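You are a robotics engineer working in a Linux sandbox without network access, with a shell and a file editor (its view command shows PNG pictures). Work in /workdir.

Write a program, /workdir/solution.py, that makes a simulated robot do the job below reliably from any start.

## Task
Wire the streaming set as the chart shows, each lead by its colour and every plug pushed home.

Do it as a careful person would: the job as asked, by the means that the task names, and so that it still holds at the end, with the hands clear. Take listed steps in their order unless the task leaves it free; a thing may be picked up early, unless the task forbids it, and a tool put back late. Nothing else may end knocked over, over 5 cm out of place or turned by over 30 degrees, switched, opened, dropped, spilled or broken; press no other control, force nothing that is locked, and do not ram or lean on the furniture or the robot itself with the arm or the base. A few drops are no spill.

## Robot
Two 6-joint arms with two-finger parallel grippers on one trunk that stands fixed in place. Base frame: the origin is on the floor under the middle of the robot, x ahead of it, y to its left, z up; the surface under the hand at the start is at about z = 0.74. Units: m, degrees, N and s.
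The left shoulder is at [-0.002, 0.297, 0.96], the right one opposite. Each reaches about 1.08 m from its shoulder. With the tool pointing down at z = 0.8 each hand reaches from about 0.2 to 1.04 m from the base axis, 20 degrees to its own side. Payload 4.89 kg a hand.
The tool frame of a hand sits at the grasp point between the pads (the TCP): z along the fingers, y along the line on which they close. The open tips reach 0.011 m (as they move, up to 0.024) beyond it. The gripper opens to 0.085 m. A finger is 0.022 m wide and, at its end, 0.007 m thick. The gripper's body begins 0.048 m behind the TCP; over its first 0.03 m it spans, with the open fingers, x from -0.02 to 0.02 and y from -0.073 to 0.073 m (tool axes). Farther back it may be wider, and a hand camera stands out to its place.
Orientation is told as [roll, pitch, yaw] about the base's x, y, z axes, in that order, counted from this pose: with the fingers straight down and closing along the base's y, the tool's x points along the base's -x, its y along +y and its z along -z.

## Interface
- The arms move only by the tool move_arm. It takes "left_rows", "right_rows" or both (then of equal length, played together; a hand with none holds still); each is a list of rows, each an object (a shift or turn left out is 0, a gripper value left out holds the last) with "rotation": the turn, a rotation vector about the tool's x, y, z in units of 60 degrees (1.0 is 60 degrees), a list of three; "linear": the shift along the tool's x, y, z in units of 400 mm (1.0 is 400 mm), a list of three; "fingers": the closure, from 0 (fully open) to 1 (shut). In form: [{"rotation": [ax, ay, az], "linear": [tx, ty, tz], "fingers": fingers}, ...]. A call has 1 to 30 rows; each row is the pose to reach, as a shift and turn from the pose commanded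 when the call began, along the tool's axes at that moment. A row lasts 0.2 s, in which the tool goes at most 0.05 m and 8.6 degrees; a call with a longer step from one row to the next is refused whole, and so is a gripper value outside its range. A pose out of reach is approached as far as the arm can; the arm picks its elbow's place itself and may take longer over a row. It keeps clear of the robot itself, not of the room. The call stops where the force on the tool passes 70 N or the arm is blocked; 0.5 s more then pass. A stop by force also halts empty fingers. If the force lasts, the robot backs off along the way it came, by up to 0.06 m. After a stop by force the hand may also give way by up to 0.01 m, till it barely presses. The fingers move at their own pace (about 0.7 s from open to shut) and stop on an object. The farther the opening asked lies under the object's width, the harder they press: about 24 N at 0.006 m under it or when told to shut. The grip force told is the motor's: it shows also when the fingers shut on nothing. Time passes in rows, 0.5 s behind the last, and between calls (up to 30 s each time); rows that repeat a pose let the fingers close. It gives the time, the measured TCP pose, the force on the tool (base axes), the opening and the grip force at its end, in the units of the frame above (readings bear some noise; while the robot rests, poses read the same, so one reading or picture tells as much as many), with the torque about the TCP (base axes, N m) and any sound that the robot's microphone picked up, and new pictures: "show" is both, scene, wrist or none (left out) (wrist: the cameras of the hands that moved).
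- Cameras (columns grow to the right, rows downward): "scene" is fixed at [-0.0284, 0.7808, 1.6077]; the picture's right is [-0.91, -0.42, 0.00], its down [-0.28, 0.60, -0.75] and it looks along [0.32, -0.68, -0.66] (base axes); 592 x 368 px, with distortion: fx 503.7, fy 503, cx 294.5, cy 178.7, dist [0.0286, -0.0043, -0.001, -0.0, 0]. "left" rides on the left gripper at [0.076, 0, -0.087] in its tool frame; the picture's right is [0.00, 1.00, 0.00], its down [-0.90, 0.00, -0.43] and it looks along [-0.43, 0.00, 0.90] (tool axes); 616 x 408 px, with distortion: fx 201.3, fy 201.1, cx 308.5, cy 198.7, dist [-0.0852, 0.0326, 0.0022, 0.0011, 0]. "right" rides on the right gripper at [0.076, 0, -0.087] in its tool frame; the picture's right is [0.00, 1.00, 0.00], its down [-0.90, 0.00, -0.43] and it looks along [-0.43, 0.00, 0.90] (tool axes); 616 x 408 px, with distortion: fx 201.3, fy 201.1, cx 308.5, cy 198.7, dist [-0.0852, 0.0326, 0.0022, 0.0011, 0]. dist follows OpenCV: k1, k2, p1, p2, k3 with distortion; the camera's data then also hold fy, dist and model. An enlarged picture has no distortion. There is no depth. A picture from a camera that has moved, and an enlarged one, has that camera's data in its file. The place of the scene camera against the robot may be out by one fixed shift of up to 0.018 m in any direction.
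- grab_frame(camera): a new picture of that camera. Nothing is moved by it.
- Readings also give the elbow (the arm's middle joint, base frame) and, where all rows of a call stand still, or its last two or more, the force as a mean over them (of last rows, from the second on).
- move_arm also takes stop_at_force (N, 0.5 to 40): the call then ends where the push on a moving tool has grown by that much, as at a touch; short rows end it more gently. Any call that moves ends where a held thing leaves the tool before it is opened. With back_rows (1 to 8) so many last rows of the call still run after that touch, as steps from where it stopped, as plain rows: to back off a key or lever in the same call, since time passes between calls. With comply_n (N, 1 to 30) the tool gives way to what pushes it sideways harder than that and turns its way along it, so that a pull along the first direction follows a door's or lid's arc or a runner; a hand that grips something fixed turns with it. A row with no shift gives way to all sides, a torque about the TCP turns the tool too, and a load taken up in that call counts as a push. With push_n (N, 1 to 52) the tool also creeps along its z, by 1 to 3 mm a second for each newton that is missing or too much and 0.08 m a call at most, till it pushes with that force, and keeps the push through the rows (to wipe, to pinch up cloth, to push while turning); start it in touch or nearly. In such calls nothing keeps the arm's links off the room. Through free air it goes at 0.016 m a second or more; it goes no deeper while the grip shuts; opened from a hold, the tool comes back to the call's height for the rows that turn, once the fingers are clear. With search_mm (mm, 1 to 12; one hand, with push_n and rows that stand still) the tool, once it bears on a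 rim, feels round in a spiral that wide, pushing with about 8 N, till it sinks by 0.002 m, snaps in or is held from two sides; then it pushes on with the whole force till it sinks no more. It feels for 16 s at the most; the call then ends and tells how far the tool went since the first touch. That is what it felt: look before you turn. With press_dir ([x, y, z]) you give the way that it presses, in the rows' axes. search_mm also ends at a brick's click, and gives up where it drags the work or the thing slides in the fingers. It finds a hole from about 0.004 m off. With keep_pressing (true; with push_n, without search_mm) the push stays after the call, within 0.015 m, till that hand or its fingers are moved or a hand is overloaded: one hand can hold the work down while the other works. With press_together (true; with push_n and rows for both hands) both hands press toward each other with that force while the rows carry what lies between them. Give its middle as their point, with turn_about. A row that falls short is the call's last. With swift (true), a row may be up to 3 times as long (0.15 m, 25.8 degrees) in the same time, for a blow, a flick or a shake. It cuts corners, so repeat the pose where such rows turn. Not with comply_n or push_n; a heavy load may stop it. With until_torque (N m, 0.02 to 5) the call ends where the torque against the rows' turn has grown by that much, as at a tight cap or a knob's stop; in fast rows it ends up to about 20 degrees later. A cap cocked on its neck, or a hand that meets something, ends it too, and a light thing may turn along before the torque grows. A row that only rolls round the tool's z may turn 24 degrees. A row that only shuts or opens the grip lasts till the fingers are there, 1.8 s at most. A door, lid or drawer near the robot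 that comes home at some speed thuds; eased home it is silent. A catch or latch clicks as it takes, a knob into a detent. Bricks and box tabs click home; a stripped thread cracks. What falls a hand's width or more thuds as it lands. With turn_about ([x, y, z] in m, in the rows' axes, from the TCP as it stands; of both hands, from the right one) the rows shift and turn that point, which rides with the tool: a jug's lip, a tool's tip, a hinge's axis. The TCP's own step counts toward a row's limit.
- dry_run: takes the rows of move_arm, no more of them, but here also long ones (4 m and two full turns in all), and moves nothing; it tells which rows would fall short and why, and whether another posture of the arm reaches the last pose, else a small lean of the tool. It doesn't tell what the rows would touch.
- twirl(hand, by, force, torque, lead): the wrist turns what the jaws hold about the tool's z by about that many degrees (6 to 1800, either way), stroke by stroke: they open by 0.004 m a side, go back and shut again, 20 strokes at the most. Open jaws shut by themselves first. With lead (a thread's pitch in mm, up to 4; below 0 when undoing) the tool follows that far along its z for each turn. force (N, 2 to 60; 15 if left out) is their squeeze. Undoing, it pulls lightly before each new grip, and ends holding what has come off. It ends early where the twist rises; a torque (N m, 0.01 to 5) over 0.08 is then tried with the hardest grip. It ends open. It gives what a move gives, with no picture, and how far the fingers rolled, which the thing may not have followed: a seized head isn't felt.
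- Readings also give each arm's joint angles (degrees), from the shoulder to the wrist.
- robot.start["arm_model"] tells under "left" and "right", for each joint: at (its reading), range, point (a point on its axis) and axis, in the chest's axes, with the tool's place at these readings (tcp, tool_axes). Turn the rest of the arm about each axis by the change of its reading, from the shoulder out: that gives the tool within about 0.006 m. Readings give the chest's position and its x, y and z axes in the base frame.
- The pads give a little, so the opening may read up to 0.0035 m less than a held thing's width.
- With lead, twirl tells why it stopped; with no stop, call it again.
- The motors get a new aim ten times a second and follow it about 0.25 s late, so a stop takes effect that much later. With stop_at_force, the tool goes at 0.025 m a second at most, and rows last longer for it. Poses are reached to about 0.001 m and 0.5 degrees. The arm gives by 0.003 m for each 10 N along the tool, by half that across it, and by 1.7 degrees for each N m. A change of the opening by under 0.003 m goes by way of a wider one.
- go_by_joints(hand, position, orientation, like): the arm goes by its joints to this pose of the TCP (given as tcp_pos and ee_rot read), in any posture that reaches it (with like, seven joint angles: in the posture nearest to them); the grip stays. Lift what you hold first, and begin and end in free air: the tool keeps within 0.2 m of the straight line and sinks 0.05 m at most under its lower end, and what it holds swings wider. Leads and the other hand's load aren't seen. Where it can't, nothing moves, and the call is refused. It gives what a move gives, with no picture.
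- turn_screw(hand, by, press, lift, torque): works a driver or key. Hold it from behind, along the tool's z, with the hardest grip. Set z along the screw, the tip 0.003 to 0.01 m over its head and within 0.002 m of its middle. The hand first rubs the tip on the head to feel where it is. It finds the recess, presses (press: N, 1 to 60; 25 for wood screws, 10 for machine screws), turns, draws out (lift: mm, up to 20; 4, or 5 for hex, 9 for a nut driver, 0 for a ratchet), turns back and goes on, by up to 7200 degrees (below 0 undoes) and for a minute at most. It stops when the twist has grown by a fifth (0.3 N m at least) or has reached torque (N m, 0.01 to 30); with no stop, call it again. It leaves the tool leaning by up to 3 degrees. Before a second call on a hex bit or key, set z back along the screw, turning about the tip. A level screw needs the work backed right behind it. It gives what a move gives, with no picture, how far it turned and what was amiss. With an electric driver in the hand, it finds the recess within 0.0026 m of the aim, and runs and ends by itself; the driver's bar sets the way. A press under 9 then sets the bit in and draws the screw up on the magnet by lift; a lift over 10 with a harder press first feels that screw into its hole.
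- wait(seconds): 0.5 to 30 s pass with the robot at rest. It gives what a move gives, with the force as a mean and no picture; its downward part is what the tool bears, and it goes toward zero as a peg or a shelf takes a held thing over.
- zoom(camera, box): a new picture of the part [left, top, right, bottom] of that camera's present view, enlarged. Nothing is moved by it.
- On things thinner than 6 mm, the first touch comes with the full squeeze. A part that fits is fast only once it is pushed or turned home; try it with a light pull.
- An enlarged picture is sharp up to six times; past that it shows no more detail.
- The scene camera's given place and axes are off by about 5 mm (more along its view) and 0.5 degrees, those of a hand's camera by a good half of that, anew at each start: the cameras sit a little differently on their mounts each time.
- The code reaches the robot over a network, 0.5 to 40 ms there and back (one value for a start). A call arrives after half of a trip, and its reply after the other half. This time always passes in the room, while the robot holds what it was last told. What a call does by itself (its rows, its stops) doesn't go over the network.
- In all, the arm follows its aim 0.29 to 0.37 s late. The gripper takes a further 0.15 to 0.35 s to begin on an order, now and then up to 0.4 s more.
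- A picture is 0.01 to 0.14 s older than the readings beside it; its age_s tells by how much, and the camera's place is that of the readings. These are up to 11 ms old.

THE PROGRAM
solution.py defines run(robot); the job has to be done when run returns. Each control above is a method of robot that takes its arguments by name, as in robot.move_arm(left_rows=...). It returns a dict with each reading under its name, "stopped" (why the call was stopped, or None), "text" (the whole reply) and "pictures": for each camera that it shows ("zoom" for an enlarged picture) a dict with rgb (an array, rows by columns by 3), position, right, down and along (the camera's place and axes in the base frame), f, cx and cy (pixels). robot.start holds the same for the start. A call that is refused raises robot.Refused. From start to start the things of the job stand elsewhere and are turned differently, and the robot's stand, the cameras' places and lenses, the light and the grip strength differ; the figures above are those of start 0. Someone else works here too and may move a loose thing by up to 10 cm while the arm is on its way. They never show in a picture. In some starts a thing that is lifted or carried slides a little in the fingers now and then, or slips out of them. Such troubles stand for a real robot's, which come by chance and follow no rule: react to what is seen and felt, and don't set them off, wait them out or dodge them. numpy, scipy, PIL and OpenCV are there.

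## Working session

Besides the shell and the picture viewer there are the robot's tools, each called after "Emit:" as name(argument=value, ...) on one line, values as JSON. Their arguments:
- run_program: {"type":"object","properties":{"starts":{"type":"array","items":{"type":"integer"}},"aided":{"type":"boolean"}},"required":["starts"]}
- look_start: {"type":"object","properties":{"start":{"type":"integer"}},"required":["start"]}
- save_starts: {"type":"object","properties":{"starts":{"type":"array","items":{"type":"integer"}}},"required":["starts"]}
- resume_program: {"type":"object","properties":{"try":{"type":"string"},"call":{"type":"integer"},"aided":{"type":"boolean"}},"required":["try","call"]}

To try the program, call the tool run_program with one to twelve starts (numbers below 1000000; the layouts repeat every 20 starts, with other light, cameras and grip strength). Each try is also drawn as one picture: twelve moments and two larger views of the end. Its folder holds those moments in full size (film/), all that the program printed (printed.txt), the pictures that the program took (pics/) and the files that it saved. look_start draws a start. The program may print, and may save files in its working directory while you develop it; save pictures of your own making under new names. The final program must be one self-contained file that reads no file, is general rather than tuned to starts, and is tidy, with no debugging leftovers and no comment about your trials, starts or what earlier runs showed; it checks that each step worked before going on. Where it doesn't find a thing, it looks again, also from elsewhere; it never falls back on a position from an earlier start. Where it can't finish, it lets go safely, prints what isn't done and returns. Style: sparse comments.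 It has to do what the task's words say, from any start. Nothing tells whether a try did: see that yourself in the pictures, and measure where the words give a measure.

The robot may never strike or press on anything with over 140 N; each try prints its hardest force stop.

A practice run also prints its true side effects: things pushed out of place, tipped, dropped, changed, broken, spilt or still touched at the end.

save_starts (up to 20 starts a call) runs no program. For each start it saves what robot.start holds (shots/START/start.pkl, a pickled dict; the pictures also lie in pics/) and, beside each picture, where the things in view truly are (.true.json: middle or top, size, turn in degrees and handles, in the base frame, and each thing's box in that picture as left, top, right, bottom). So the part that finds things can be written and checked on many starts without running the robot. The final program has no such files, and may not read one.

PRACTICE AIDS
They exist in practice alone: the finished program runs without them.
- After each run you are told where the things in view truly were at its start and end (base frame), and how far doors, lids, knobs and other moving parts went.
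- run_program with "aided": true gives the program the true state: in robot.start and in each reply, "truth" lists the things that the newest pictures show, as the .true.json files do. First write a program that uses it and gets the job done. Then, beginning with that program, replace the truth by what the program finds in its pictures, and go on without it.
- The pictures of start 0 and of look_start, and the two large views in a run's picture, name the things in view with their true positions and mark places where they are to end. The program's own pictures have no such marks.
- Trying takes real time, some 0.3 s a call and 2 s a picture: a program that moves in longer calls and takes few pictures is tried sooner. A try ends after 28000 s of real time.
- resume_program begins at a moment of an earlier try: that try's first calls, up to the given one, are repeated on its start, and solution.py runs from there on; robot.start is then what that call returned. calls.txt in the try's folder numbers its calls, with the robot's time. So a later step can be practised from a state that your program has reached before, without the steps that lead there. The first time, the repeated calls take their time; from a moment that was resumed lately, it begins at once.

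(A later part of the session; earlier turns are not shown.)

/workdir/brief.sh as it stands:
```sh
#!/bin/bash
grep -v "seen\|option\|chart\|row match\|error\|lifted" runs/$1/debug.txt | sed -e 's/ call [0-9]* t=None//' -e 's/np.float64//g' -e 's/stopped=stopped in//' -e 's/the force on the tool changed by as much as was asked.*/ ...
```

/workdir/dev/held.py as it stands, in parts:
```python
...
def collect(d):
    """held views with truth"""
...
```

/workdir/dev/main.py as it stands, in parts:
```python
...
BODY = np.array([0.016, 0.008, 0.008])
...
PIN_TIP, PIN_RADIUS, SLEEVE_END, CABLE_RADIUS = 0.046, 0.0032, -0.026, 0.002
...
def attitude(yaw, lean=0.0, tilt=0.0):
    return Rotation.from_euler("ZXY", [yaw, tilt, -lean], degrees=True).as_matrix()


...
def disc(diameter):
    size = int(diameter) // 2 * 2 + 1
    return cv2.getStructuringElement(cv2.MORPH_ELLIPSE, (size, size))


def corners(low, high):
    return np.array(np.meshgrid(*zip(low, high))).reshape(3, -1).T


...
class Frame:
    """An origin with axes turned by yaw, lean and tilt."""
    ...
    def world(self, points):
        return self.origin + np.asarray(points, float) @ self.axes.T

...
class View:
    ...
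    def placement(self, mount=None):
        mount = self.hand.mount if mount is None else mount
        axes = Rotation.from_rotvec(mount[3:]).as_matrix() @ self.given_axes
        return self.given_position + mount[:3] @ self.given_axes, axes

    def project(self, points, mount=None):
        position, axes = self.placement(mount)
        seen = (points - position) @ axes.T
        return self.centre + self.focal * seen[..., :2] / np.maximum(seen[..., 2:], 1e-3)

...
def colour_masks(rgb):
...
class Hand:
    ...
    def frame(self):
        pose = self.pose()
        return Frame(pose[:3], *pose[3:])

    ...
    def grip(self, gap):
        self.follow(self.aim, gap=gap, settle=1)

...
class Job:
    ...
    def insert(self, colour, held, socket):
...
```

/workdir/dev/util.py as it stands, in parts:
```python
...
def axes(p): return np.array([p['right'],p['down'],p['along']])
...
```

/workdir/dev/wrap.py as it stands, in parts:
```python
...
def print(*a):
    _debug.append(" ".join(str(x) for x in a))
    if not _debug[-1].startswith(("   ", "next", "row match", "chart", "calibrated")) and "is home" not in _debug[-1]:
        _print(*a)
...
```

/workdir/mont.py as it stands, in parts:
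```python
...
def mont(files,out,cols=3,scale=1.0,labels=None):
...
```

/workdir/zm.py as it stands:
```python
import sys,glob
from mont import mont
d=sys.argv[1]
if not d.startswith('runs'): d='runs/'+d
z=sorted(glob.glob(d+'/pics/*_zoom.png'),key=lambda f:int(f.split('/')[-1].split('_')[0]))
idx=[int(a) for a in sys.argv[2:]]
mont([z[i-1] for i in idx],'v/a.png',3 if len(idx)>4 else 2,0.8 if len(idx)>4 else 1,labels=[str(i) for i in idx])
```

```bash
cd /workdir && cat dev/wrap.py dev/e2.py dev/replay.py dev/held.py dev/util.py dev/zm.py dev/brief.sh dev/mont.py; ls runs* 2>/dev/null | head -80
```

```text
_run = run
_debug = []
_print = print
def print(*a):
    _debug.append(" ".join(str(x) for x in a))
    if not _debug[-1].startswith(("   ", "next", "row match", "chart", "calibrated")) and "is home" not in _debug[-1]:
        _print(*a)
def run(robot):
    import pickle, traceback
    np.set_printoptions(suppress=True, linewidth=200)
    log = []
    class Rec:
        Refused = robot.Refused
        start = robot.start
        def __getattr__(self, name):
            def call(**kw):
                r = getattr(robot, name)(**kw)
                s = dict(r); s['pictures'] = {k: {a: b for a, b in v.items() if a != 'rgb'} for k, v in r.get('pictures', {}).items()}
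                log.append((name, kw, s))
                if name == 'zoom':
                    _debug.append("   [zoom %d call %d t=%s]" % (sum(n == 'zoom' for n, _, _ in log), len(log), r.get('time_s')))
                elif r.get('stopped') or 'heard' in r['text'] and 'snap' not in r['text'] or 'out of reach' in r['text']:
                    _debug.append("   [call %d stopped=%s %s]" % (len(log), r.get('stopped'), [l for l in r['text'].splitlines() if 'heard' in l or 'reach' in l]))
                return r
            return call
    try:
        _run(Rec())
    except Exception:
        print(traceback.format_exc())
    pickle.dump((robot.start, log), open('log.pkl', 'wb'))
    open('debug.txt', 'w').write("\n".join(_debug) + "\n")


def run(robot):
    job = Job(robot)
    job.hands[1].park(); job.hands[0].park()
    job.hand = job.hands[1]; job.find_row(); job.use(job.hands[0]); job.calibrate()
    job.chart = ('red', 'green', 'green', 'red', 'yellow', 'blue', 'blue', 'yellow')
    def shot(tag):
        robot.grab_frame(camera='scene'); 
        r = robot.grab_frame(camera=job.hand.side)
        print('   ', tag, job.hand.force(), job.hand.reply['stopped'], [(job.row.local(t['centre']).round(3), t.get('tilt')) for t in r['truth'] if t['name'] == colour + ' plug'])
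    for colour, socket, end, kind in [('blue', 6, -1, 'plain'), ('blue', 5, 1, 'high'), ('yellow', 7, -1, 'plain'), ('yellow', 4, 1, 'plain'),
                                 ('red', 0, 1, 'lay'), ('red', 3, -1, 'plain'), ('green', 1, 1, 'lay'), ('green', 2, -1, 'high')]:
        seen = job.survey()
        plug = max([p for p, _ in seen if p.colour == colour], key=lambda p: end * job.row.local(p.frame.origin)[1])
        y = job.socket_y[socket]
        if kind == 'lay': job.use(job.hands[1])
        print('next:', colour, socket, kind)
        held = job.pick(plug); hand = job.hand
        P = lambda x, y, z, yaw: job.row.pose([x, y, z - held[2]], yaw)
        x0, y0, _ = job.row.local(hand.pose()[:3]); yaw0 = hand.pose()[3]
        hand.follow(hand.raised(job.height(0.05) - held[2]), step=0.02)
        opt = dict(step=0.02, stop_at_force=5, settle=1)
        if kind == 'high':
            hand.go(P(min(x0, -0.1), y0, 0.12, yaw0), P(-0.14, y + 0.03 * np.sign(y), 0.2, 0), **opt); shot('high')
        if kind == 'lay':
            hand.go(P(min(x0, -0.14), 0.28, 0.12, 90), **opt); shot('pull')
            hand.go(P(-0.17, 0.25, 0.3, 90), **opt); shot('z30')
            T = 0.03 if colour == 'red' else -0.02
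            hand.go(P(-0.19, T + 0.09, 0.44, 100), **opt); shot('z44')
            hand.go(P(-0.19, T + 0.09, 0.36, 100), **opt); shot('z36')
            hand.go(P(-0.2, y - 0.05, 0.25, 75), **opt); shot('z25')
            hand.go(P(-0.16, y - 0.01, 0.14, 30), **opt); shot('z14')
        hand.go(P(-0.09, y, 0.062, 0), **opt); shot('stage')
        hand.look(hand.frame().world(held + corners((-0.034, -0.012, -0.008), (0.05, 0.012, 0.008))))
        print('   held', held.round(4))
        at = lambda d: job.pose_for(held, 0, np.array([d, y, SOCKET_Z]))
        hand.go(at(-0.014), at(-0.004), settle=2)
        hand.follow(hand.aim, settle=1, push_n=20, search_mm=8, press_dir=[-1, 0, 0])
        p = hand.pose(); p[:3] += job.row.axes[:, 0] * (0.036 - job.row.local(hand.frame().world(held + [PIN_TIP, 0, 0]))[0])
        hand.go(p, step=0.005, settle=2)
        print('   push', 'snap' in hand.reply['text'], hand.force())
        hand.follow(hand.pose(), settle=1)
        job.let_go(); job.home.add(socket)
    job.survey(); job.hand.park()
import pickle,glob,cv2,sys,numpy as np
class Diverged(BaseException): pass
class Replay:
    class Refused(Exception): pass
    def __init__(s,d):
        s.start,s.log=pickle.load(open(d+'/log.pkl','rb'));s.i=0
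        z=sorted(glob.glob(d+'/pics/*_zoom.png'),key=lambda f:int(f.split('/')[-1].split('_')[0]));k=0;s.files={}
        for i,(n,kw,r) in enumerate(s.log):
            if n=='zoom' and k<len(z): s.files[i]=z[k];k+=1
    def __getattr__(s,name):
        def call(**kw):
            if s.i>=len(s.log) or s.log[s.i][0]!=name: raise Diverged(f'{s.i} {name}')
            r=s.log[s.i][2]
            if name=='zoom': r['pictures']['zoom']['rgb']=cv2.imread(s.files[s.i])[:,:,::-1].copy();s.file=s.files[s.i]
            s.i+=1;return r
        return call
import sys,re,pickle,glob,numpy as np,cv2
sys.path.insert(0,'dev');sys.path.insert(0,'.')
import main as M
from replay import *
def collect(d):
    """held views with truth"""
    R=Replay(d);dbg=open(d+'/debug.txt').read().splitlines()
    out=[];mount={};last=None;colour=None
    for l in dbg:
        m=re.match(r'calibrated (\w+) \d+ [\d.]+ \[(.*?)\]',l)
        if m: mount[m[1]]=np.array(m[2].split(),float)
        m=re.match(r'next: (\w+)',l)
        if m: colour=m[1]
        m=re.match(r'   \[zoom (\d+) call (\d+)',l)
        if m: last=int(m[2])-1
        m=re.match(r'   held \[(.*?)\]',l)
        if m:
            n,kw,r=R.log[last];side=kw['camera']
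            h=M.Hand(R,side);h.mount=mount[side];h.reply=R.log[last-1][2]
            p=dict(r['pictures']['zoom']);p['rgb']=cv2.imread(R.files[last])[:,:,::-1].copy()
            g=h.frame();tr=[t for t in r.get('truth',[]) if t['name']==colour+' plug']
            t=min([g.local(t.get('middle',t.get('centre'))) for t in tr],key=np.linalg.norm)-[0.01,0,0] if tr else None
            out.append(dict(view=M.View(p,h),grip=g,colour=colour,expected=np.array(m[1].split(),float),truth=t,file=R.files[last],line=l,gap=h.gap()))
    return out
if __name__=='__main__':
    np.set_printoptions(suppress=True,precision=1,linewidth=200)
    for d in sys.argv[1:]:
        for o in collect(d):
            print(o['file'],o['colour'],o['expected']*1000,o['truth']*1000 if o['truth'] is not None else None,o['line'][-50:])
import json,cv2,numpy as np
def load(path):
    d=json.load(open(path.replace('.png','.json')))
    for k in ('position','right','down','along','dist'):
        if k in d:d[k]=np.array(d[k],float)
    d['rgb']=cv2.imread(path)[:,:,::-1].copy();return d
def axes(p): return np.array([p['right'],p['down'],p['along']])
def K(p): return np.array([[p['f'],0,p['cx']],[0,p.get('fy',p['f']),p['cy']],[0,0,1.]])
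def proj(p,X):
    X=np.asarray(X,float);c=(X-p['position'])@axes(p).T
    x=c[...,0]/c[...,2];y=c[...,1]/c[...,2]
    if 'dist' in p:
        k1,k2,p1,p2,k3=p['dist'];r=x*x+y*y;s=1+r*(k1+r*(k2+r*k3))
        x,y=x*s+2*p1*x*y+p2*(r+2*x*x),y*s+p1*(r+2*y*y)+2*p2*x*y
    return np.stack([x*p['f']+p['cx'],y*p.get('fy',p['f'])+p['cy']],-1)
def ray(p,uv):
    n=cv2.undistortPointsIter(np.array(uv,float).reshape(-1,1,2),K(p),p.get('dist',np.zeros(5)),None,None,(3,50,1e-9)).reshape(-1,2)
    d=np.c_[n,np.ones(len(n))]@axes(p);return d/np.linalg.norm(d,axis=1)[:,None]
def tri(obs):
    A=np.zeros((3,3));b=np.zeros(3)
    for p,uv in obs:
        d=ray(p,uv)[0];M=np.eye(3)-np.outer(d,d);A+=M;b+=M@p['position']
    X=np.linalg.solve(A,b);return X,[np.round(proj(p,X)-uv,1) for p,uv in obs]
def rect(p,o,u,v,w,h,res):
    a,b=np.meshgrid(np.arange(w)*res,np.arange(h)*res)
    X=np.array(o)+a[...,None]*np.array(u)+b[...,None]*np.array(v)
    m=proj(p,X).astype(np.float32)
    return cv2.remap(p['rgb'],m[...,0],m[...,1],cv2.INTER_CUBIC)
002_start1
003_start0
004_start0
005_start0
006_start0
007_start0
008_start1
008_start2
008_start3
008_start4
008_start5
008_start6
009_start1
009_start10
009_start11
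009_start12
009_start3
009_start4
009_start5
009_start7
009_start8
009_start9
010_start18
010_start2
011_start10
011_start12
011_start18
011_start7cat: dev/zm.py: No such file or directory
cat: dev/brief.sh: No such file or directory
cat: dev/mont.py: No such file or directory
```

```bash
cd /workdir && cat zm.py brief.sh mont.py; ls runs/011_start7 runs/011_start7/pics runs/011_start7/film | head -120; nproc; free -g
```

```text
import sys,glob
from mont import mont
d=sys.argv[1]
if not d.startswith('runs'): d='runs/'+d
z=sorted(glob.glob(d+'/pics/*_zoom.png'),key=lambda f:int(f.split('/')[-1].split('_')[0]))
idx=[int(a) for a in sys.argv[2:]]
mont([z[i-1] for i in idx],'v/a.png',3 if len(idx)>4 else 2,0.8 if len(idx)>4 else 1,labels=[str(i) for i in idx])
#!/bin/bash
grep -v "seen\|option\|chart\|row match\|error\|lifted" runs/$1/debug.txt | sed -e 's/ call [0-9]* t=None//' -e 's/np.float64//g' -e 's/stopped=stopped in//' -e 's/the force on the tool changed by as much as was asked.*/touch/' -e 's/(the readings.*//' | awk '/^ *\[zoom/{gsub(/[^0-9]/,"");z=z" "$0;next}{if(z){printf "{%s} ",z;z=""};print}' | cut -c1-${2:-130}
import sys,cv2,numpy as np
def mont(files,out,cols=3,scale=1.0,labels=None):
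    ims=[cv2.imread(f) if isinstance(f,str) else f for f in files]
    h=max(i.shape[0] for i in ims);w=max(i.shape[1] for i in ims)
    rows=(len(ims)+cols-1)//cols
    M=np.zeros((rows*h,cols*w,3),np.uint8)
    for k,i in enumerate(ims):
        i=i.copy()
        lab=labels[k] if labels else (files[k][-30:] if isinstance(files[k],str) else str(k))
        cv2.putText(i,lab,(3,i.shape[0]-6),0,0.45,(0,255,255),1)
        M[k//cols*h:k//cols*h+i.shape[0],k%cols*w:k%cols*w+i.shape[1]]=i
    if scale!=1: M=cv2.resize(M,None,fx=scale,fy=scale,interpolation=cv2.INTER_AREA if scale<1 else cv2.INTER_CUBIC)
    cv2.imwrite(out,M)
if __name__=='__main__':
    mont(sys.argv[4:],sys.argv[1],int(sys.argv[2]),float(sys.argv[3]))
runs/011_start7:
calls.txt
debug.txt
film
film.png
log.pkl
pics
printed.txt
solution.py

runs/011_start7/film:
00_0s.png
01_36s.png
02_57s.png
03_97s.png
04_131s.png
05_160s.png
06_205s.png
07_229s.png
08_297s.png
09_330s.png
10_355s.png
11_394s.png

runs/011_start7/pics:
000_left.json
000_left.png
000_right.json
000_right.png
000_scene.json
000_scene.png
005_zoom.json
005_zoom.png
006_zoom.json
006_zoom.png
009_zoom.json
009_zoom.png
011_zoom.json
011_zoom.png
014_zoom.json
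014_zoom.png
016_zoom.json
016_zoom.png
018_zoom.json
018_zoom.png
022_zoom.json
022_zoom.png
025_zoom.json
025_zoom.png
027_zoom.json
027_zoom.png
030_zoom.json
030_zoom.png
032_zoom.json
032_zoom.png
035_zoom.json
035_zoom.png
036_zoom.json
036_zoom.png
038_zoom.json
038_zoom.png
047_scene.json
047_scene.png
048_left.json
048_left.png
049_zoom.json
049_zoom.png
059_zoom.json
059_zoom.png
060_zoom.json
060_zoom.png
063_zoom.json
063_zoom.png
072_scene.json
072_scene.png
073_left.json
073_left.png
076_scene.json
076_scene.png
077_left.json
077_left.png
078_zoom.json
078_zoom.png
088_zoom.json
088_zoom.png
089_zoom.json
089_zoom.png
091_zoom.json
091_zoom.png
100_scene.json
100_scene.png
101_left.json
101_left.png
102_zoom.json
102_zoom.png
111_zoom.json
111_zoom.png
112_zoom.json
112_zoom.png
115_zoom.json
115_zoom.png
123_scene.json
123_scene.png
124_left.json
124_left.png
125_zoom.json
125_zoom.png
134_zoom.json
134_zoom.png
135_zoom.json
135_zoom.png
139_zoom.json
139_zoom.png
147_scene.json
147_scene.png
148_right.json
148_right.png
150_scene.json
150_scene.png
151_right.json
2
               total        used        free      shared  buff/cache   available
Mem:               3           0           3           0           0           3
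Swap:              0           0           0
```

View /workdir/start0/pics/000_scene.png

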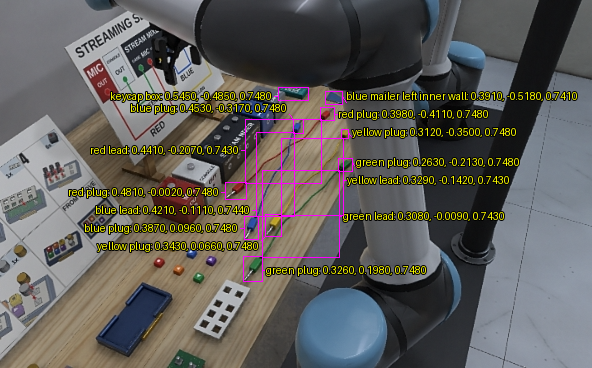

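```bash
cd /workdir && ./brief.sh 011_start12 170 | head -90; ls shots/0 shots/0/pics; cat shots/0/pics/*left*.true.json | head -60
```

```text
{ 1 2 3 4 5 6 7} calibrated right 18 0.051 [ 0.0016  0.0033 -0.002  -0.0032 -0.0018  0.0024] [ 0.5692 -0.065   0.7399] 0.0 [ 0.2282  0.1481  0.0692  0.0231 -0.0229 -0.068
{ 8 9 10 11 12} calibrated left 19 0.064 [-0.0012  0.0011  0.0013 -0.0058  0.0014 -0.0011] [ 0.5697 -0.0642  0.7391] -0.01 [ 0.2279  0.1479  0.069   0.0231 -0.023  -0.068
{ 13 14} next: blue 6 plain
{ 15}    sighted [-0.097  -0.2485] -89 1.31
   grasp Grasp(cost=0.0, tilt=0, slide=0, height=0.002)
   gripped 0.0159 [ 0.0029  0.     -0.0198] [-0.0009 -0.0001  0.0013  0.2073 -0.1     0.    ] [-0.02  0.01  0.16]
    stage [0.3 0.1 0.3] None [(array([-0.106,  0.157,  0.009]), 90), (array([-0.078, -0.148,  0.063]), 90)]
{ 16}    held [ 0.0029  0.     -0.0198]
   [call 42  row 2 (left hand): it sank and bears again, or is held from two sides; the commanded pose is now the measured one []]
   push True [-18.13   1.72   3.26]
{ 17 18} next: blue 5 high
{ 19}    sighted [-0.1071  0.1495] 82 1.29
   grasp Grasp(cost=0.0, tilt=0, slide=0, height=0.002)
   gripped 0.016 [ 0.0013  0.     -0.0181] [-0.0002  0.0018 -0.0004 -0.0927 -0.      0.1   ] [0.09 0.07 0.23]
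    high [-1.2  0.2 -0.1] None [(array([-0.13 , -0.099,  0.201]), 90), (array([-0.006, -0.149,  0.041]), 90)]
    stage [-0.6  1.1 -0.3] None [(array([-0.08 , -0.069,  0.062]), 90), (array([-0.006, -0.149,  0.041]), 90)]
{ 20}    held [ 0.0013  0.     -0.0181]
   [call 65  row 2 (left hand): it sank and bears again, or is held from two sides; the commanded pose is now the measured one []]
   push True [-18.47   2.4    2.57]
{ 21 22} next: yellow 7 plain
{ 23}    sighted [-0.1435 -0.227 ] -90 1.26
   grasp Grasp(cost=0.0, tilt=0, slide=0, height=0.002)
   gripped 0.0162 [ 0.0051  0.     -0.018 ] [-0.0028  0.0021 -0.0005  0.4073 -0.1     0.    ] [-0.11 -0.11  0.16]
    stage [-0.6  0.2 -1.2] None [(array([-0.162,  0.101,  0.009]), 90), (array([-0.076, -0.229,  0.064]), 90)]
{ 24}    held [ 0.0051  0.     -0.018 ]
   [call 85  row 2 (left hand): it sank and bears again, or is held from two sides; the commanded pose is now the measured one []]
   push False [-20.73   5.59   2.53]
{ 25 26} next: yellow 4 plain
{ 27}    sighted [-0.1665  0.082 ] 85 1.3
   grasp Grasp(cost=0.0, tilt=0, slide=0, height=0.002)
   gripped 0.0159 [ 0.0029  0.     -0.0192] [ 0.0003  0.0001  0.0007 -0.092  -0.2    -0.2   ] [-0.14  0.13 -0.32]
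    stage [-0.3  0.  -0.5] None [(array([-0.076, -0.024,  0.063]), 90), (array([-0.008, -0.229,  0.041]), 89)]
{ 28}    held [ 0.0029  0.     -0.0192]
   [call 105  row 2 (left hand): it sank and bears again, or is held from two sides; the commanded pose is now the measured one []]
   push True [-18.49   0.99   2.31]
{ 29 30} next: red 0 lay
{ 31}    sighted [-0.0349  0.2252] 91 1.28
   grasp Grasp(cost=0.63, tilt=-21, slide=0, height=(0.008525726940451306))
   gripped 0.0184 [ 0.0026  0.     -0.0255] [ 0.0009  0.0005  0.0008  0.0837 -0.2141  0.1001] [-0.12 -0.18  0.36]
    pull [-0.1  0.3  0.1] None [(array([-0.141,  0.29 ,  0.121]), 90), (array([-0.044, -0.089,  0.008]), 90)]
    z30 [ 0.3 -0.4 -0.3] None [(array([-0.171,  0.263,  0.302]), 91), (array([-0.094,  0.016,  0.016]), 67)]
    z44 [ 0.5 -0.1 -0.2] None [(array([-0.195,  0.133,  0.441]), 91), (array([-0.19 ,  0.064,  0.072]), 5)]
    z36 [-1.1 -0.1 -0.8] None [(array([-0.191,  0.131,  0.362]), 91), (array([-0.164,  0.018,  0.03 ]), 35)]
    z25 [ 0.5 -0.2  0.1] None [(array([-0.196,  0.187,  0.252]), 90), (array([-0.19 ,  0.05 ,  0.009]), 82)]
    z14 [ 0.5 -0.2 -0.4] None [(array([-0.15 ,  0.227,  0.139]), 91), (array([-0.19 ,  0.05 ,  0.009]), 82)]
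    stage [-0.5 -0.4 -0.2] None [(array([-0.078,  0.229,  0.063]), 91), (array([-0.19 ,  0.05 ,  0.009]), 82)]
{ 32}    held [ 0.0026  0.     -0.0255]
   [call 144  row 2 (right hand): it sank and bears again, or is held from two sides; the commanded pose is now the measured one []]
   push True [-15.28  -1.03   2.88]
{ 33 34} next: red 3 plain
{ 35}    sighted [-0.1977  0.0476] -52 1.31
   grasp Grasp(cost=0.0, tilt=0, slide=0, height=0.0047)
   gripped 0.016 [ 0.0028  0.     -0.0205] [-0.0002 -0.0004 -0.0007 -0.0026 -0.     -0.3   ] [-0.15  0.01  0.14]
    stage [-0.4  0.1  0.4] None [(array([-0.006,  0.228,  0.04 ]), 89), (array([-0.077,  0.022,  0.062]), 90)]
{ 36}    held [ 0.0028  0.     -0.0205]
   [call 164  row 2 (right hand): it sank and bears again, or is held from two sides; the commanded pose is now the measured one []]
   push False [-20.66  -3.21   2.99]
{ 37 38} next: green 1 lay
{ 39}    sighted [-0.1369  0.1644] 47 1.18
   grasp Grasp(cost=2.0, tilt=0, slide=0, height=0.0047)
   gripped 0.0169 [ 0.003   0.     -0.0193] [-0.0007  0.0008 -0.0019 -0.7033 -0.1     0.4   ] [-0.07  0.02  0.85]
   [call 179  row 4 (right hand): touch
    pull [ 1.7 -3.8 -1.2] stopped in row 4 (right hand): touch
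   [call 182  row 2 (right hand): touch
    z30 [ 4.2 -5.2 -1.2] stopped in row 2 (right hand): touch
   [call 185  row 2 (right hand): touch
    z44 [ 4.4 -2.6 -3. ] stopped in row 2 (right hand): touch
   [call 188  row 1 (right hand): touch
    z36 [ 5.4 -1.9 -4.3] stopped in row 1 (right hand): touch
   [call 191  row 1 (right hand): touch
    z25 [ 5.9 -1.5 -5.6] stopped in row 1 (right hand): touch
   [call 194  row 2 (right hand): touch
    z14 [ 5.2 -0.3 -3.9] stopped in row 2 (right hand): touch
    stage [-1.1 -1.1  0.3] None [(array([-0.078,  0.148,  0.063]), 90), (array([-0.209, -0.179,  0.008]), 90)]
{ 40}    held [ 0.003   0.     -0.0193]
   [call 202  row 2 (right hand): it sank and bears again, or is held from two sides; the commanded pose is now the measured one []]
   push True [-17.53  -4.99   3.64]
{ 41 42} next: green 2 high
{ 43}    sighted [-0.2081 -0.1577] -100 1.31
   grasp Grasp(cost=0.0, tilt=0, slide=0, height=0.002)
   gripped 0.0158 [ 0.0037  0.     -0.0199] [-0.0012  0.001   0.0014  0.1972  0.1    -0.1   ] [-0.02 -0.06  0.08]
    high [ 0.2 -0.1  0.7] None [(array([-0.005,  0.148,  0.04 ]), 90), (array([-0.126,  0.099,  0.198]), 90)]
    stage [ 1.3  0.  -0.4] None [(array([-0.005,  0.148,  0.04 ]), 90), (array([-0.078,  0.069,  0.064]), 90)]
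{ 44}    held [ 0.0037  0.     -0.0199]
   [call 225  row 2 (right hand): it sank and bears again, or is held from two sides; the commanded pose is now the measured one []]
   push False [-19.17  -1.49   3.68]
shots/0:
pics
start.pkl

shots/0/pics:
000_left.json
000_left.png
000_left.true.json
000_right.json
000_right.png
000_right.true.json
000_scene.json
000_scene.png
000_scene.true.json
{"time_s": 0.0, "things": [{"name": "red lead", "centre": [0.441, -0.207, 0.743], "corners": [[0.405, -0.378, 0.748], [0.405, -0.378, 0.748], [0.475, -0.035, 0.748], [0.475, -0.035, 0.748]], "top_z": 0.748, "box": [87, 54, 280, 101]}, {"name": "red plug", "centre": [0.481, -0.002, 0.748], "size": [0.016, 0.016, 0.072], "yaw": 110.0, "tilt": 90, "foot_top_z": [0.74, 0.756], "box": [279, 93, 317, 106]}, {"name": "red plug", "centre": [0.398, -0.411, 0.748], "size": [0.016, 0.016, 0.072], "yaw": 94.0, "tilt": 90, "foot_top_z": [0.74, 0.756], "box": [30, 37, 89, 60]}, {"name": "green lead", "centre": [0.308, -0.009, 0.743], "corners": [[0.273, -0.181, 0.748], [0.273, -0.181, 0.748], [0.324, 0.164, 0.748], [0.324, 0.164, 0.748]], "top_z": 0.748, "box": [174, -59, 400, 3]}, {"name": "green plug", "centre": [0.326, 0.198, 0.748], "size": [0.016, 0.016, 0.072], "yaw": 95.0, "tilt": 90, "foot_top_z": [0.74, 0.756], "box": [398, -13, 444, 6]}, {"name": "green plug", "centre": [0.263, -0.213, 0.748], "size": [0.016, 0.016, 0.072], "yaw": 103.0, "tilt": 90, "foot_top_z": [0.74, 0.756], "box": [106, -102, 175, -49]}, {"name": "blue lead", "centre": [0.421, -0.111, 0.744], "corners": [[0.392, 0.062, 0.748], [0.45, -0.283, 0.749], [0.45, -0.283, 0.749], [0.392, 0.062, 0.748]], "top_z": 0.749, "box": [150, 44, 333, 87]}, {"name": "blue plug", "centre": [0.387, 0.096, 0.748], "size": [0.016, 0.016, 0.072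], "yaw": 132.0, "tilt": 90, "foot_top_z": [0.74, 0.756], "box": [333, 35, 375, 51]}, {"name": "blue plug", "centre": [0.453, -0.317, 0.748], "size": [0.016, 0.016, 0.072], "yaw": 96.0, "tilt": 89, "foot_top_z": [0.74, 0.757], "box": [114, 81, 151, 93]}, {"name": "yellow lead", "centre": [0.329, -0.142, 0.743], "corners": [[0.313, -0.316, 0.748], [0.313, -0.316, 0.748], [0.342, 0.032, 0.748], [0.342, 0.032, 0.748]], "top_z": 0.748, "box": [90, -25, 317, 17]}, {"name": "yellow plug", "centre": [0.343, 0.066, 0.748], "size": [0.016, 0.016, 0.072], "yaw": 81.0, "tilt": 90, "foot_top_z": [0.74, 0.756], "box": [317, 2, 360, 18]}, {"name": "yellow plug", "centre": [0.312, -0.35, 0.748], "size": [0.016, 0.016, 0.072], "yaw": 125.0, "tilt": 90, "foot_top_z": [0.74, 0.756], "box": [21, -51, 95, -12]}, {"name": "keycap box", "centre": [0.545, -0.485, 0.748], "size": [0.046, 0.086, 0.017], "yaw": -90.0, "tilt": 0, "foot_top_z": [0.74, 0.757], "box": [38, 113, 95, 159]}, {"name": "blue mailer left lid wing", "centre": [0.548, -0.6, 0.741], "handles": [[0.558, -0.581, 0.741]], "moves": "turns", "axis": [1.0, 0.0, 0.0], "pivot": [0.546, -0.621, 0.741], "now": 0.0, "shut_open": [90.0, 0.0], "box": [-30, 108, 38, 157]}, {"name": "blue mailer left back ear", "centre": [0.469, -0.591, 0.741], "handles": [[0.465, -0.574, 0.741]], "moves": "turns", "axis": [1.0, 0.0, 0.0], "pivot": [0.471, -0.613, 0.741], "now": 0.0, "shut_open": [90.0, 0.0], "box": [-70, 66, 2, 109]}, {"name": "blue mailer left inner wall", "centre": [0.391, -0.518, 0.741], "handles": [[0.391, -0.498, 0.741]], "moves": "turns", "axis": [1.0, 0.0, 0.0], "pivot": [0.391, -0.546, 0.741], "now": -0.0, "shut_open": [90.0, 0.0], "box": [-113, -35, 32, 75]}]}
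```

View /workdir/runs/011_start10/film.png

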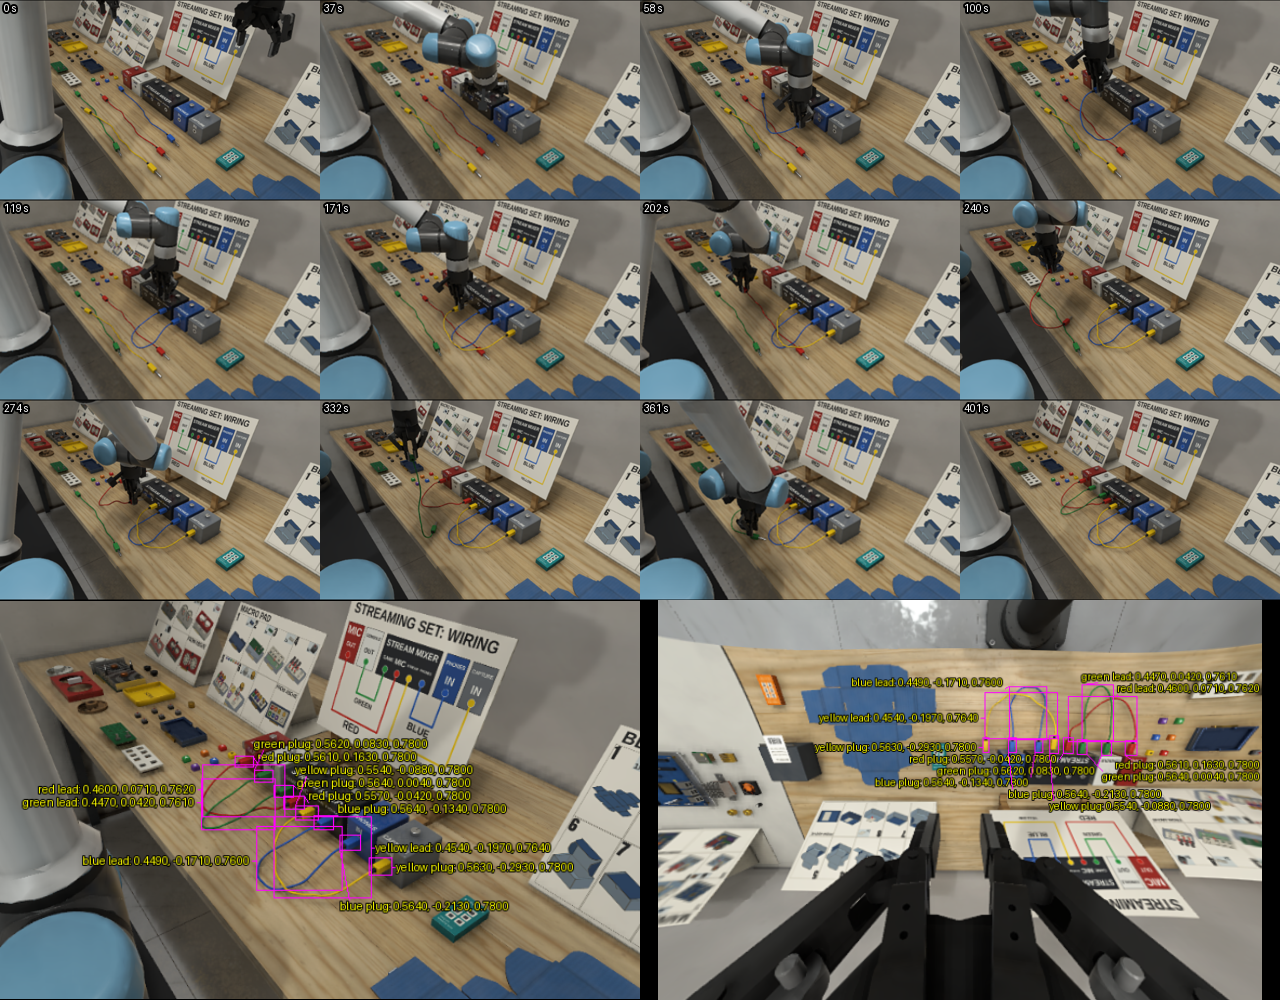

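```bash
cd /workdir && cat > /tmp/h1.py <<'E'
import sys;sys.path.insert(0,'dev');sys.path.insert(0,'.')
from held import *
from mont import mont
import glob
np.set_printoptions(suppress=True,precision=1,linewidth=200)
allo=[]
for d in sorted(glob.glob('runs/009*')+glob.glob('runs/011*')+glob.glob('runs/010*')):
    try: os_=collect(d)
    except Exception as e: print(d,e);continue
    for o in os_:
        allo.append(o)
        if o['truth'] is None: continue
        dlt=(o['truth']-o['expected'])*1000
        if np.abs(dlt).max()>2.2: print(len(allo)-1,o['file'],o['colour'],o['expected']*1000,dlt,round(o['gap']*1000,1))
print(len(allo))
sel=[o for o in allo if '011' in o['file'].split('/')[1]][:32:4]
mont([o['file'] for o in sel],'v/a.png',8,0.6)
E
python3 /tmp/h1.py
```

```text
5 runs/009_start1/pics/157_zoom.png yellow [  2.5   0.  -21.5] [-4.2 -0.1  0.5] 16.0
7 runs/009_start1/pics/212_zoom.png green [  2.8   0.  -20.8] [10.5 -1.3 -7.5] 16.6
9 runs/009_start10/pics/071_zoom.png blue [  4.2   0.  -19.6] [-0.3  0.6  2.5] 16.2
13 runs/009_start10/pics/157_zoom.png yellow [  4.2   0.  -21.3] [-11.5  -0.3   1.2] 16.3
14 runs/009_start10/pics/182_zoom.png yellow [  2.7   0.  -18.5] [-4.4 -0.3 14.6] 15.5
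15 runs/009_start10/pics/204_zoom.png yellow [  2.3   0.  -21. ] [ 1.3 -0.4 14.8] 16.0
16 runs/009_start10/pics/228_zoom.png yellow [  3.1   0.  -19.6] [-2.9  0.2 15.6] 16.1
17 runs/009_start10/pics/253_zoom.png yellow [  1.2   0.  -19.5] [-2.1 -0.1  9.2] 15.9
18 runs/009_start10/pics/273_zoom.png yellow [  2.4   0.  -19.9] [-0.6  0.3 15. ] 15.5
19 runs/009_start10/pics/295_zoom.png yellow [  4.3   0.  -20.1] [-0.3 -0.3 16.4] 15.8
20 runs/009_start10/pics/318_zoom.png yellow [  3.1   0.  -18.2] [-2.7  0.4  9.2] 16.0
38 runs/009_start12/pics/219_zoom.png yellow [  2.4   0.  -20.8] [-4.6  0.4  1. ] 16.1
42 runs/009_start12/pics/299_zoom.png yellow [  3.7   0.  -24.8] [ -5.3  -0.1 -11.7] 15.8
48 runs/009_start3/pics/188_zoom.png red [  2.5   0.  -20.9] [-8.8  0.2  0.8] 16.0
51 runs/009_start3/pics/258_zoom.png red [  3.4   0.  -21.1] [-1.2  0.3  4.6] 16.1
52 runs/009_start3/pics/278_zoom.png red [  3.9   0.  -21.4] [-1.   0.1  8.8] 16.2
69 runs/009_start5/pics/159_zoom.png red [  4.    0.  -21.8] [-2.3 -0.   1.3] 15.8
78 runs/009_start7/pics/261_zoom.png yellow [  2.5   0.  -23.3] [ -7.9   0.1 -12.4] 16.1
runs/011_start10 'left_ee_rot'
runs/011_start12 'left_ee_rot'
runs/011_start18 'left_ee_rot'
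runs/011_start7 'left_ee_rot'
94Traceback (most recent call last):
  File "/tmp/h1.py", line 17, in <module>
    mont([o['file'] for o in sel],'v/a.png',8,0.6)
    ~~~~^^^^^^^^^^^^^^^^^^^^^^^^^^^^^^^^^^^^^^^^^^
  File "/workdir/mont.py", line 4, in mont
    h=max(i.shape[0] for i in ims);w=max(i.shape[1] for i in ims)
ValueError: max() iterable argument is empty
```

View /workdir/v/a.png

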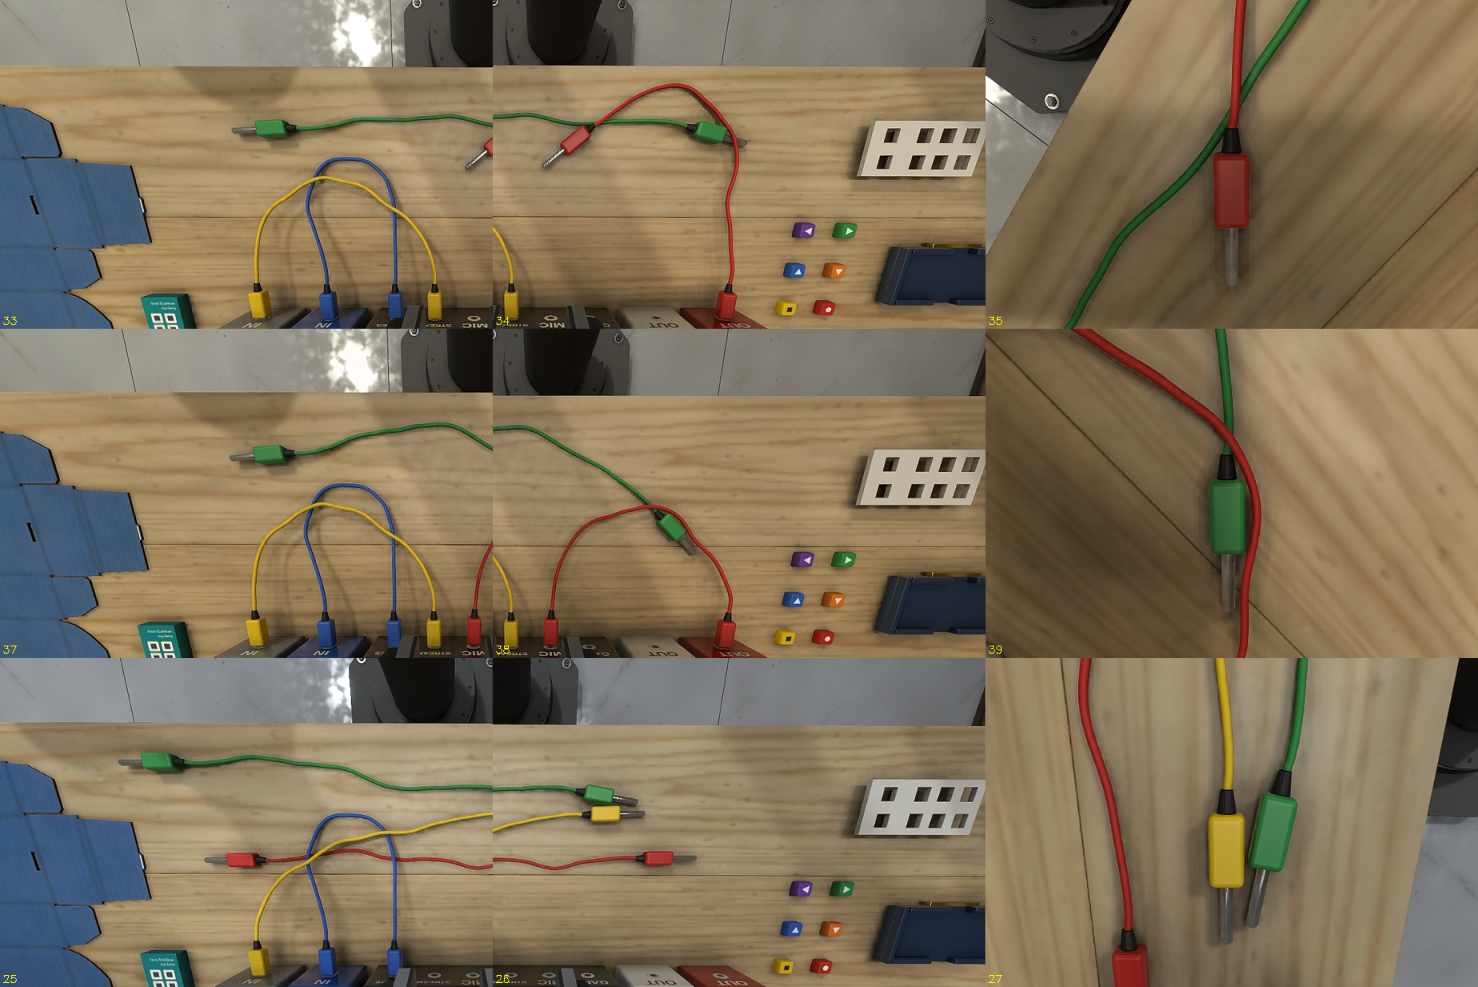

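```bash
cd /workdir && sed -i "s/h.reply=R.log\[last-1\]\[2\]/h.reply=[x[2] for x in R.log[:last] if side+'_ee_rot' in x[2]][-1]/" dev/held.py && cat > /tmp/h1.py <<'E'
import sys;sys.path.insert(0,'dev');sys.path.insert(0,'.')
from held import *
from mont import mont
import glob
np.set_printoptions(suppress=True,precision=1,linewidth=200)
allo=[]
for d in sorted(glob.glob('runs/011*')):
    allo+=[o for o in collect(d) if o['view'].rgb.shape[0]>0]
for k,o in enumerate(allo):
    if o['truth'] is not None and np.abs(o['truth']-o['expected']).max()>0.002: print(k,o['file'],o['expected']*1000,(o['truth']-o['expected'])*1000)
print(len(allo))
bad=collect('runs/009_start10')
sel=[allo[i] for i in (0,2,4,5,6,12,14,20)]+[bad[5],bad[6],collect('runs/009_start12')[-1],collect('runs/009_start3')[-1]]
mont([o['file'] for o in sel],'v/a.png',6,0.75,labels=[str(i) for i in range(12)])
E
python3 /tmp/h1.py
```

```text
3 runs/011_start10/pics/125_zoom.png [  3.    0.  -21.3] [-11.7   0.2   1.1]
15 runs/011_start12/pics/256_zoom.png [  3.7   0.  -19.9] [-2.2  0.3 -0.2]
25 runs/011_start7/pics/229_zoom.png [  2.1   0.  -17.7] [-1.8  0.1 -2.1]
27
```

View /workdir/v/a.png

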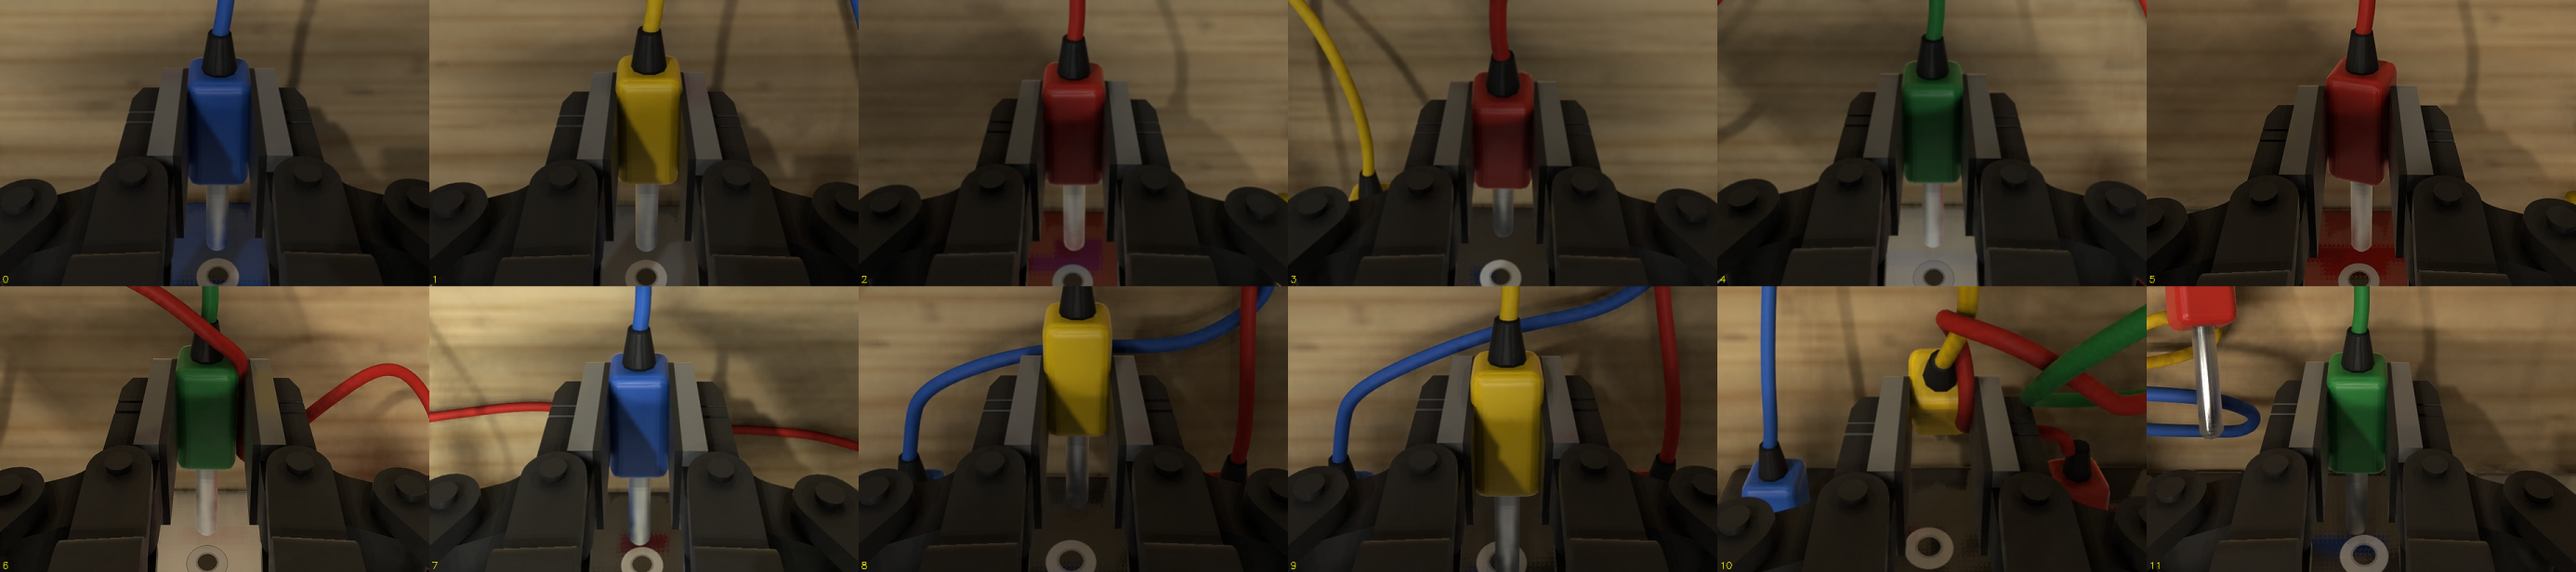

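```bash
cd /workdir && grep -l "slipped" runs/*/debug.txt; grep -h "left the tool\|leaves\|slip" runs/*/debug.txt | cut -c1-200 | head; cat > dev/fit1.py <<'E'
import sys;sys.path.insert(0,'dev');sys.path.insert(0,'.')
from held import *
from main import *
from scipy.ndimage import map_coordinates
import glob,time,itertools
np.set_printoptions(suppress=True,precision=1,linewidth=200)
def rim(x,radius):
    a=np.linspace(0,2*np.pi,24,endpoint=False)
    return np.c_[np.full(24,x),radius*np.cos(a),radius*np.sin(a)]
G=dict(round=0.0025,base=0.0042,end=-0.026,grow=0.0,bx=-0.016)
def marks(view,frame,G):
    eye=view.placement()[0]
    core=frame.world(corners(G['round']-BODY,BODY-G['round']))
    pix=view.project(core)
    rad=(G['round']+G['grow'])*view.focal/np.linalg.norm(core-eye,axis=1)
    a=np.radians(np.arange(7.5,360,15));d=np.c_[np.cos(a),np.sin(a)]
    k=(d@pix.T+rad).argmax(axis=1)
    body=pix[k]+d*rad[k,None]
    t=np.radians([-50,-25,0,25,50]);arc=np.c_[np.zeros(5),np.sin(t),np.cos(t)]
    notch=view.project(frame.world([G['bx'],0,0]+G['base']*arc))
    junction=view.project(frame.world([G['end'],0,0]+CABLE_RADIUS*arc[1:4]))
    return np.vstack([body,notch,junction])
def field(view,colour,scale):
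    mask=colour_masks(cv2.GaussianBlur(view.rgb,(0,0),0.8))[colour].astype(np.uint8)
    mask=cv2.morphologyEx(mask,cv2.MORPH_CLOSE,disc(0.0006*scale))
    mask=cv2.morphologyEx(mask,cv2.MORPH_OPEN,disc(0.0012*scale))
    sd=cv2.distanceTransform(1-mask,cv2.DIST_L2,5)-cv2.distanceTransform(mask,cv2.DIST_L2,5)
    return cv2.GaussianBlur(sd,(0,0),1.0)/scale
def compose(grip,v):
    f=Frame(grip.world([v[0],v[4] if len(v)>4 else 0,v[1]]));f.axes=grip.axes@attitude(0,v[2],0)@attitude(0,0,v[3]);return f
if __name__=='__main__':
    allo=[]
    for d in sorted(glob.glob('runs/009*')+glob.glob('runs/011*')+glob.glob('runs/008*')):
        allo+=collect(d)
    for o in allo:
        v=o['view'];o['scale']=v.focal/np.linalg.norm(o['grip'].world(o['expected'])-v.given_position);o['sd']=field(v,o['colour'],o['scale'])
    good=[o for o in allo if o['truth'] is not None and np.abs(o['truth']-o['expected']).max()<0.0018 and abs(o['gap']-0.016)<0.0005]
    print(len(allo),len(good))
    def res(p):
        g=dict(round=p[0],base=p[1],end=p[2],grow=p[3],bx=-0.016);out=[]
        for o in good:
            m=marks(o['view'],compose(o['grip'],[o['truth'][0]+p[4],o['truth'][2]+p[5],0,0,p[6]*0]),g)
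            out.append(map_coordinates(o['sd'],m.T[::-1],order=1,mode='nearest'))
        return np.ravel(out)/0.0003
    f=least_squares(res,[0.0025,0.0042,-0.026,0,0,0,0],loss='cauchy',x_scale=1e-3,diff_step=None)
    print(f.x*1000);r=f.fun.reshape(len(good),-1)*0.3
    np.set_printoptions(precision=2);print(np.median(r,axis=0));print(np.median(abs(r-np.median(r,axis=0)),axis=0))
    ims=[]
    for o in good[::14][:8]:
        g=dict(round=f.x[0],base=f.x[1],end=f.x[2],grow=f.x[3],bx=-0.016)
        m=marks(o['view'],compose(o['grip'],[o['truth'][0]+f.x[4],o['truth'][2]+f.x[5],0,0]),g)
        im=cv2.imread(o['file']);im[abs(o['sd'])<0.00007]=255
        im=cv2.resize(im,None,fx=2,fy=2)
        for p in m: cv2.circle(im,tuple(int(x) for x in p*2+0.5),2,(255,0,255),-1)
        c=int(m[:,0].mean()*2);ims.append(im[:600,c-110:c+110])
    cv2.imwrite('v/a.png',np.hstack(ims))
E
python3 dev/fit1.py
```

```text
runs/009_start7/debug.txt
yellow plug: the plug slipped
157 121
[  0.7   2.9 -26.9  -1.2   3.9  -5.7   0. ]
[-0.05 -0.13 -0.16 -0.14 -0.1  -0.06  0.16  0.12  0.1   0.11  0.17  0.27  0.12  0.07 -0.01 -0.04 -0.04  0.02 -0.03 -0.12 -0.16 -0.13 -0.05  0.04  0.08 -0.11 -0.17 -0.04  0.15  0.18  0.02 -0.08]
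[0.35 0.31 0.3  0.3  0.34 0.35 0.58 0.6  0.6  0.6  0.59 0.59 0.37 0.37 0.36 0.4  0.41 0.43 0.5  0.5  0.5  0.5  0.47 0.48 0.53 0.51 0.45 0.43 0.32 0.45 0.45 0.37]
```

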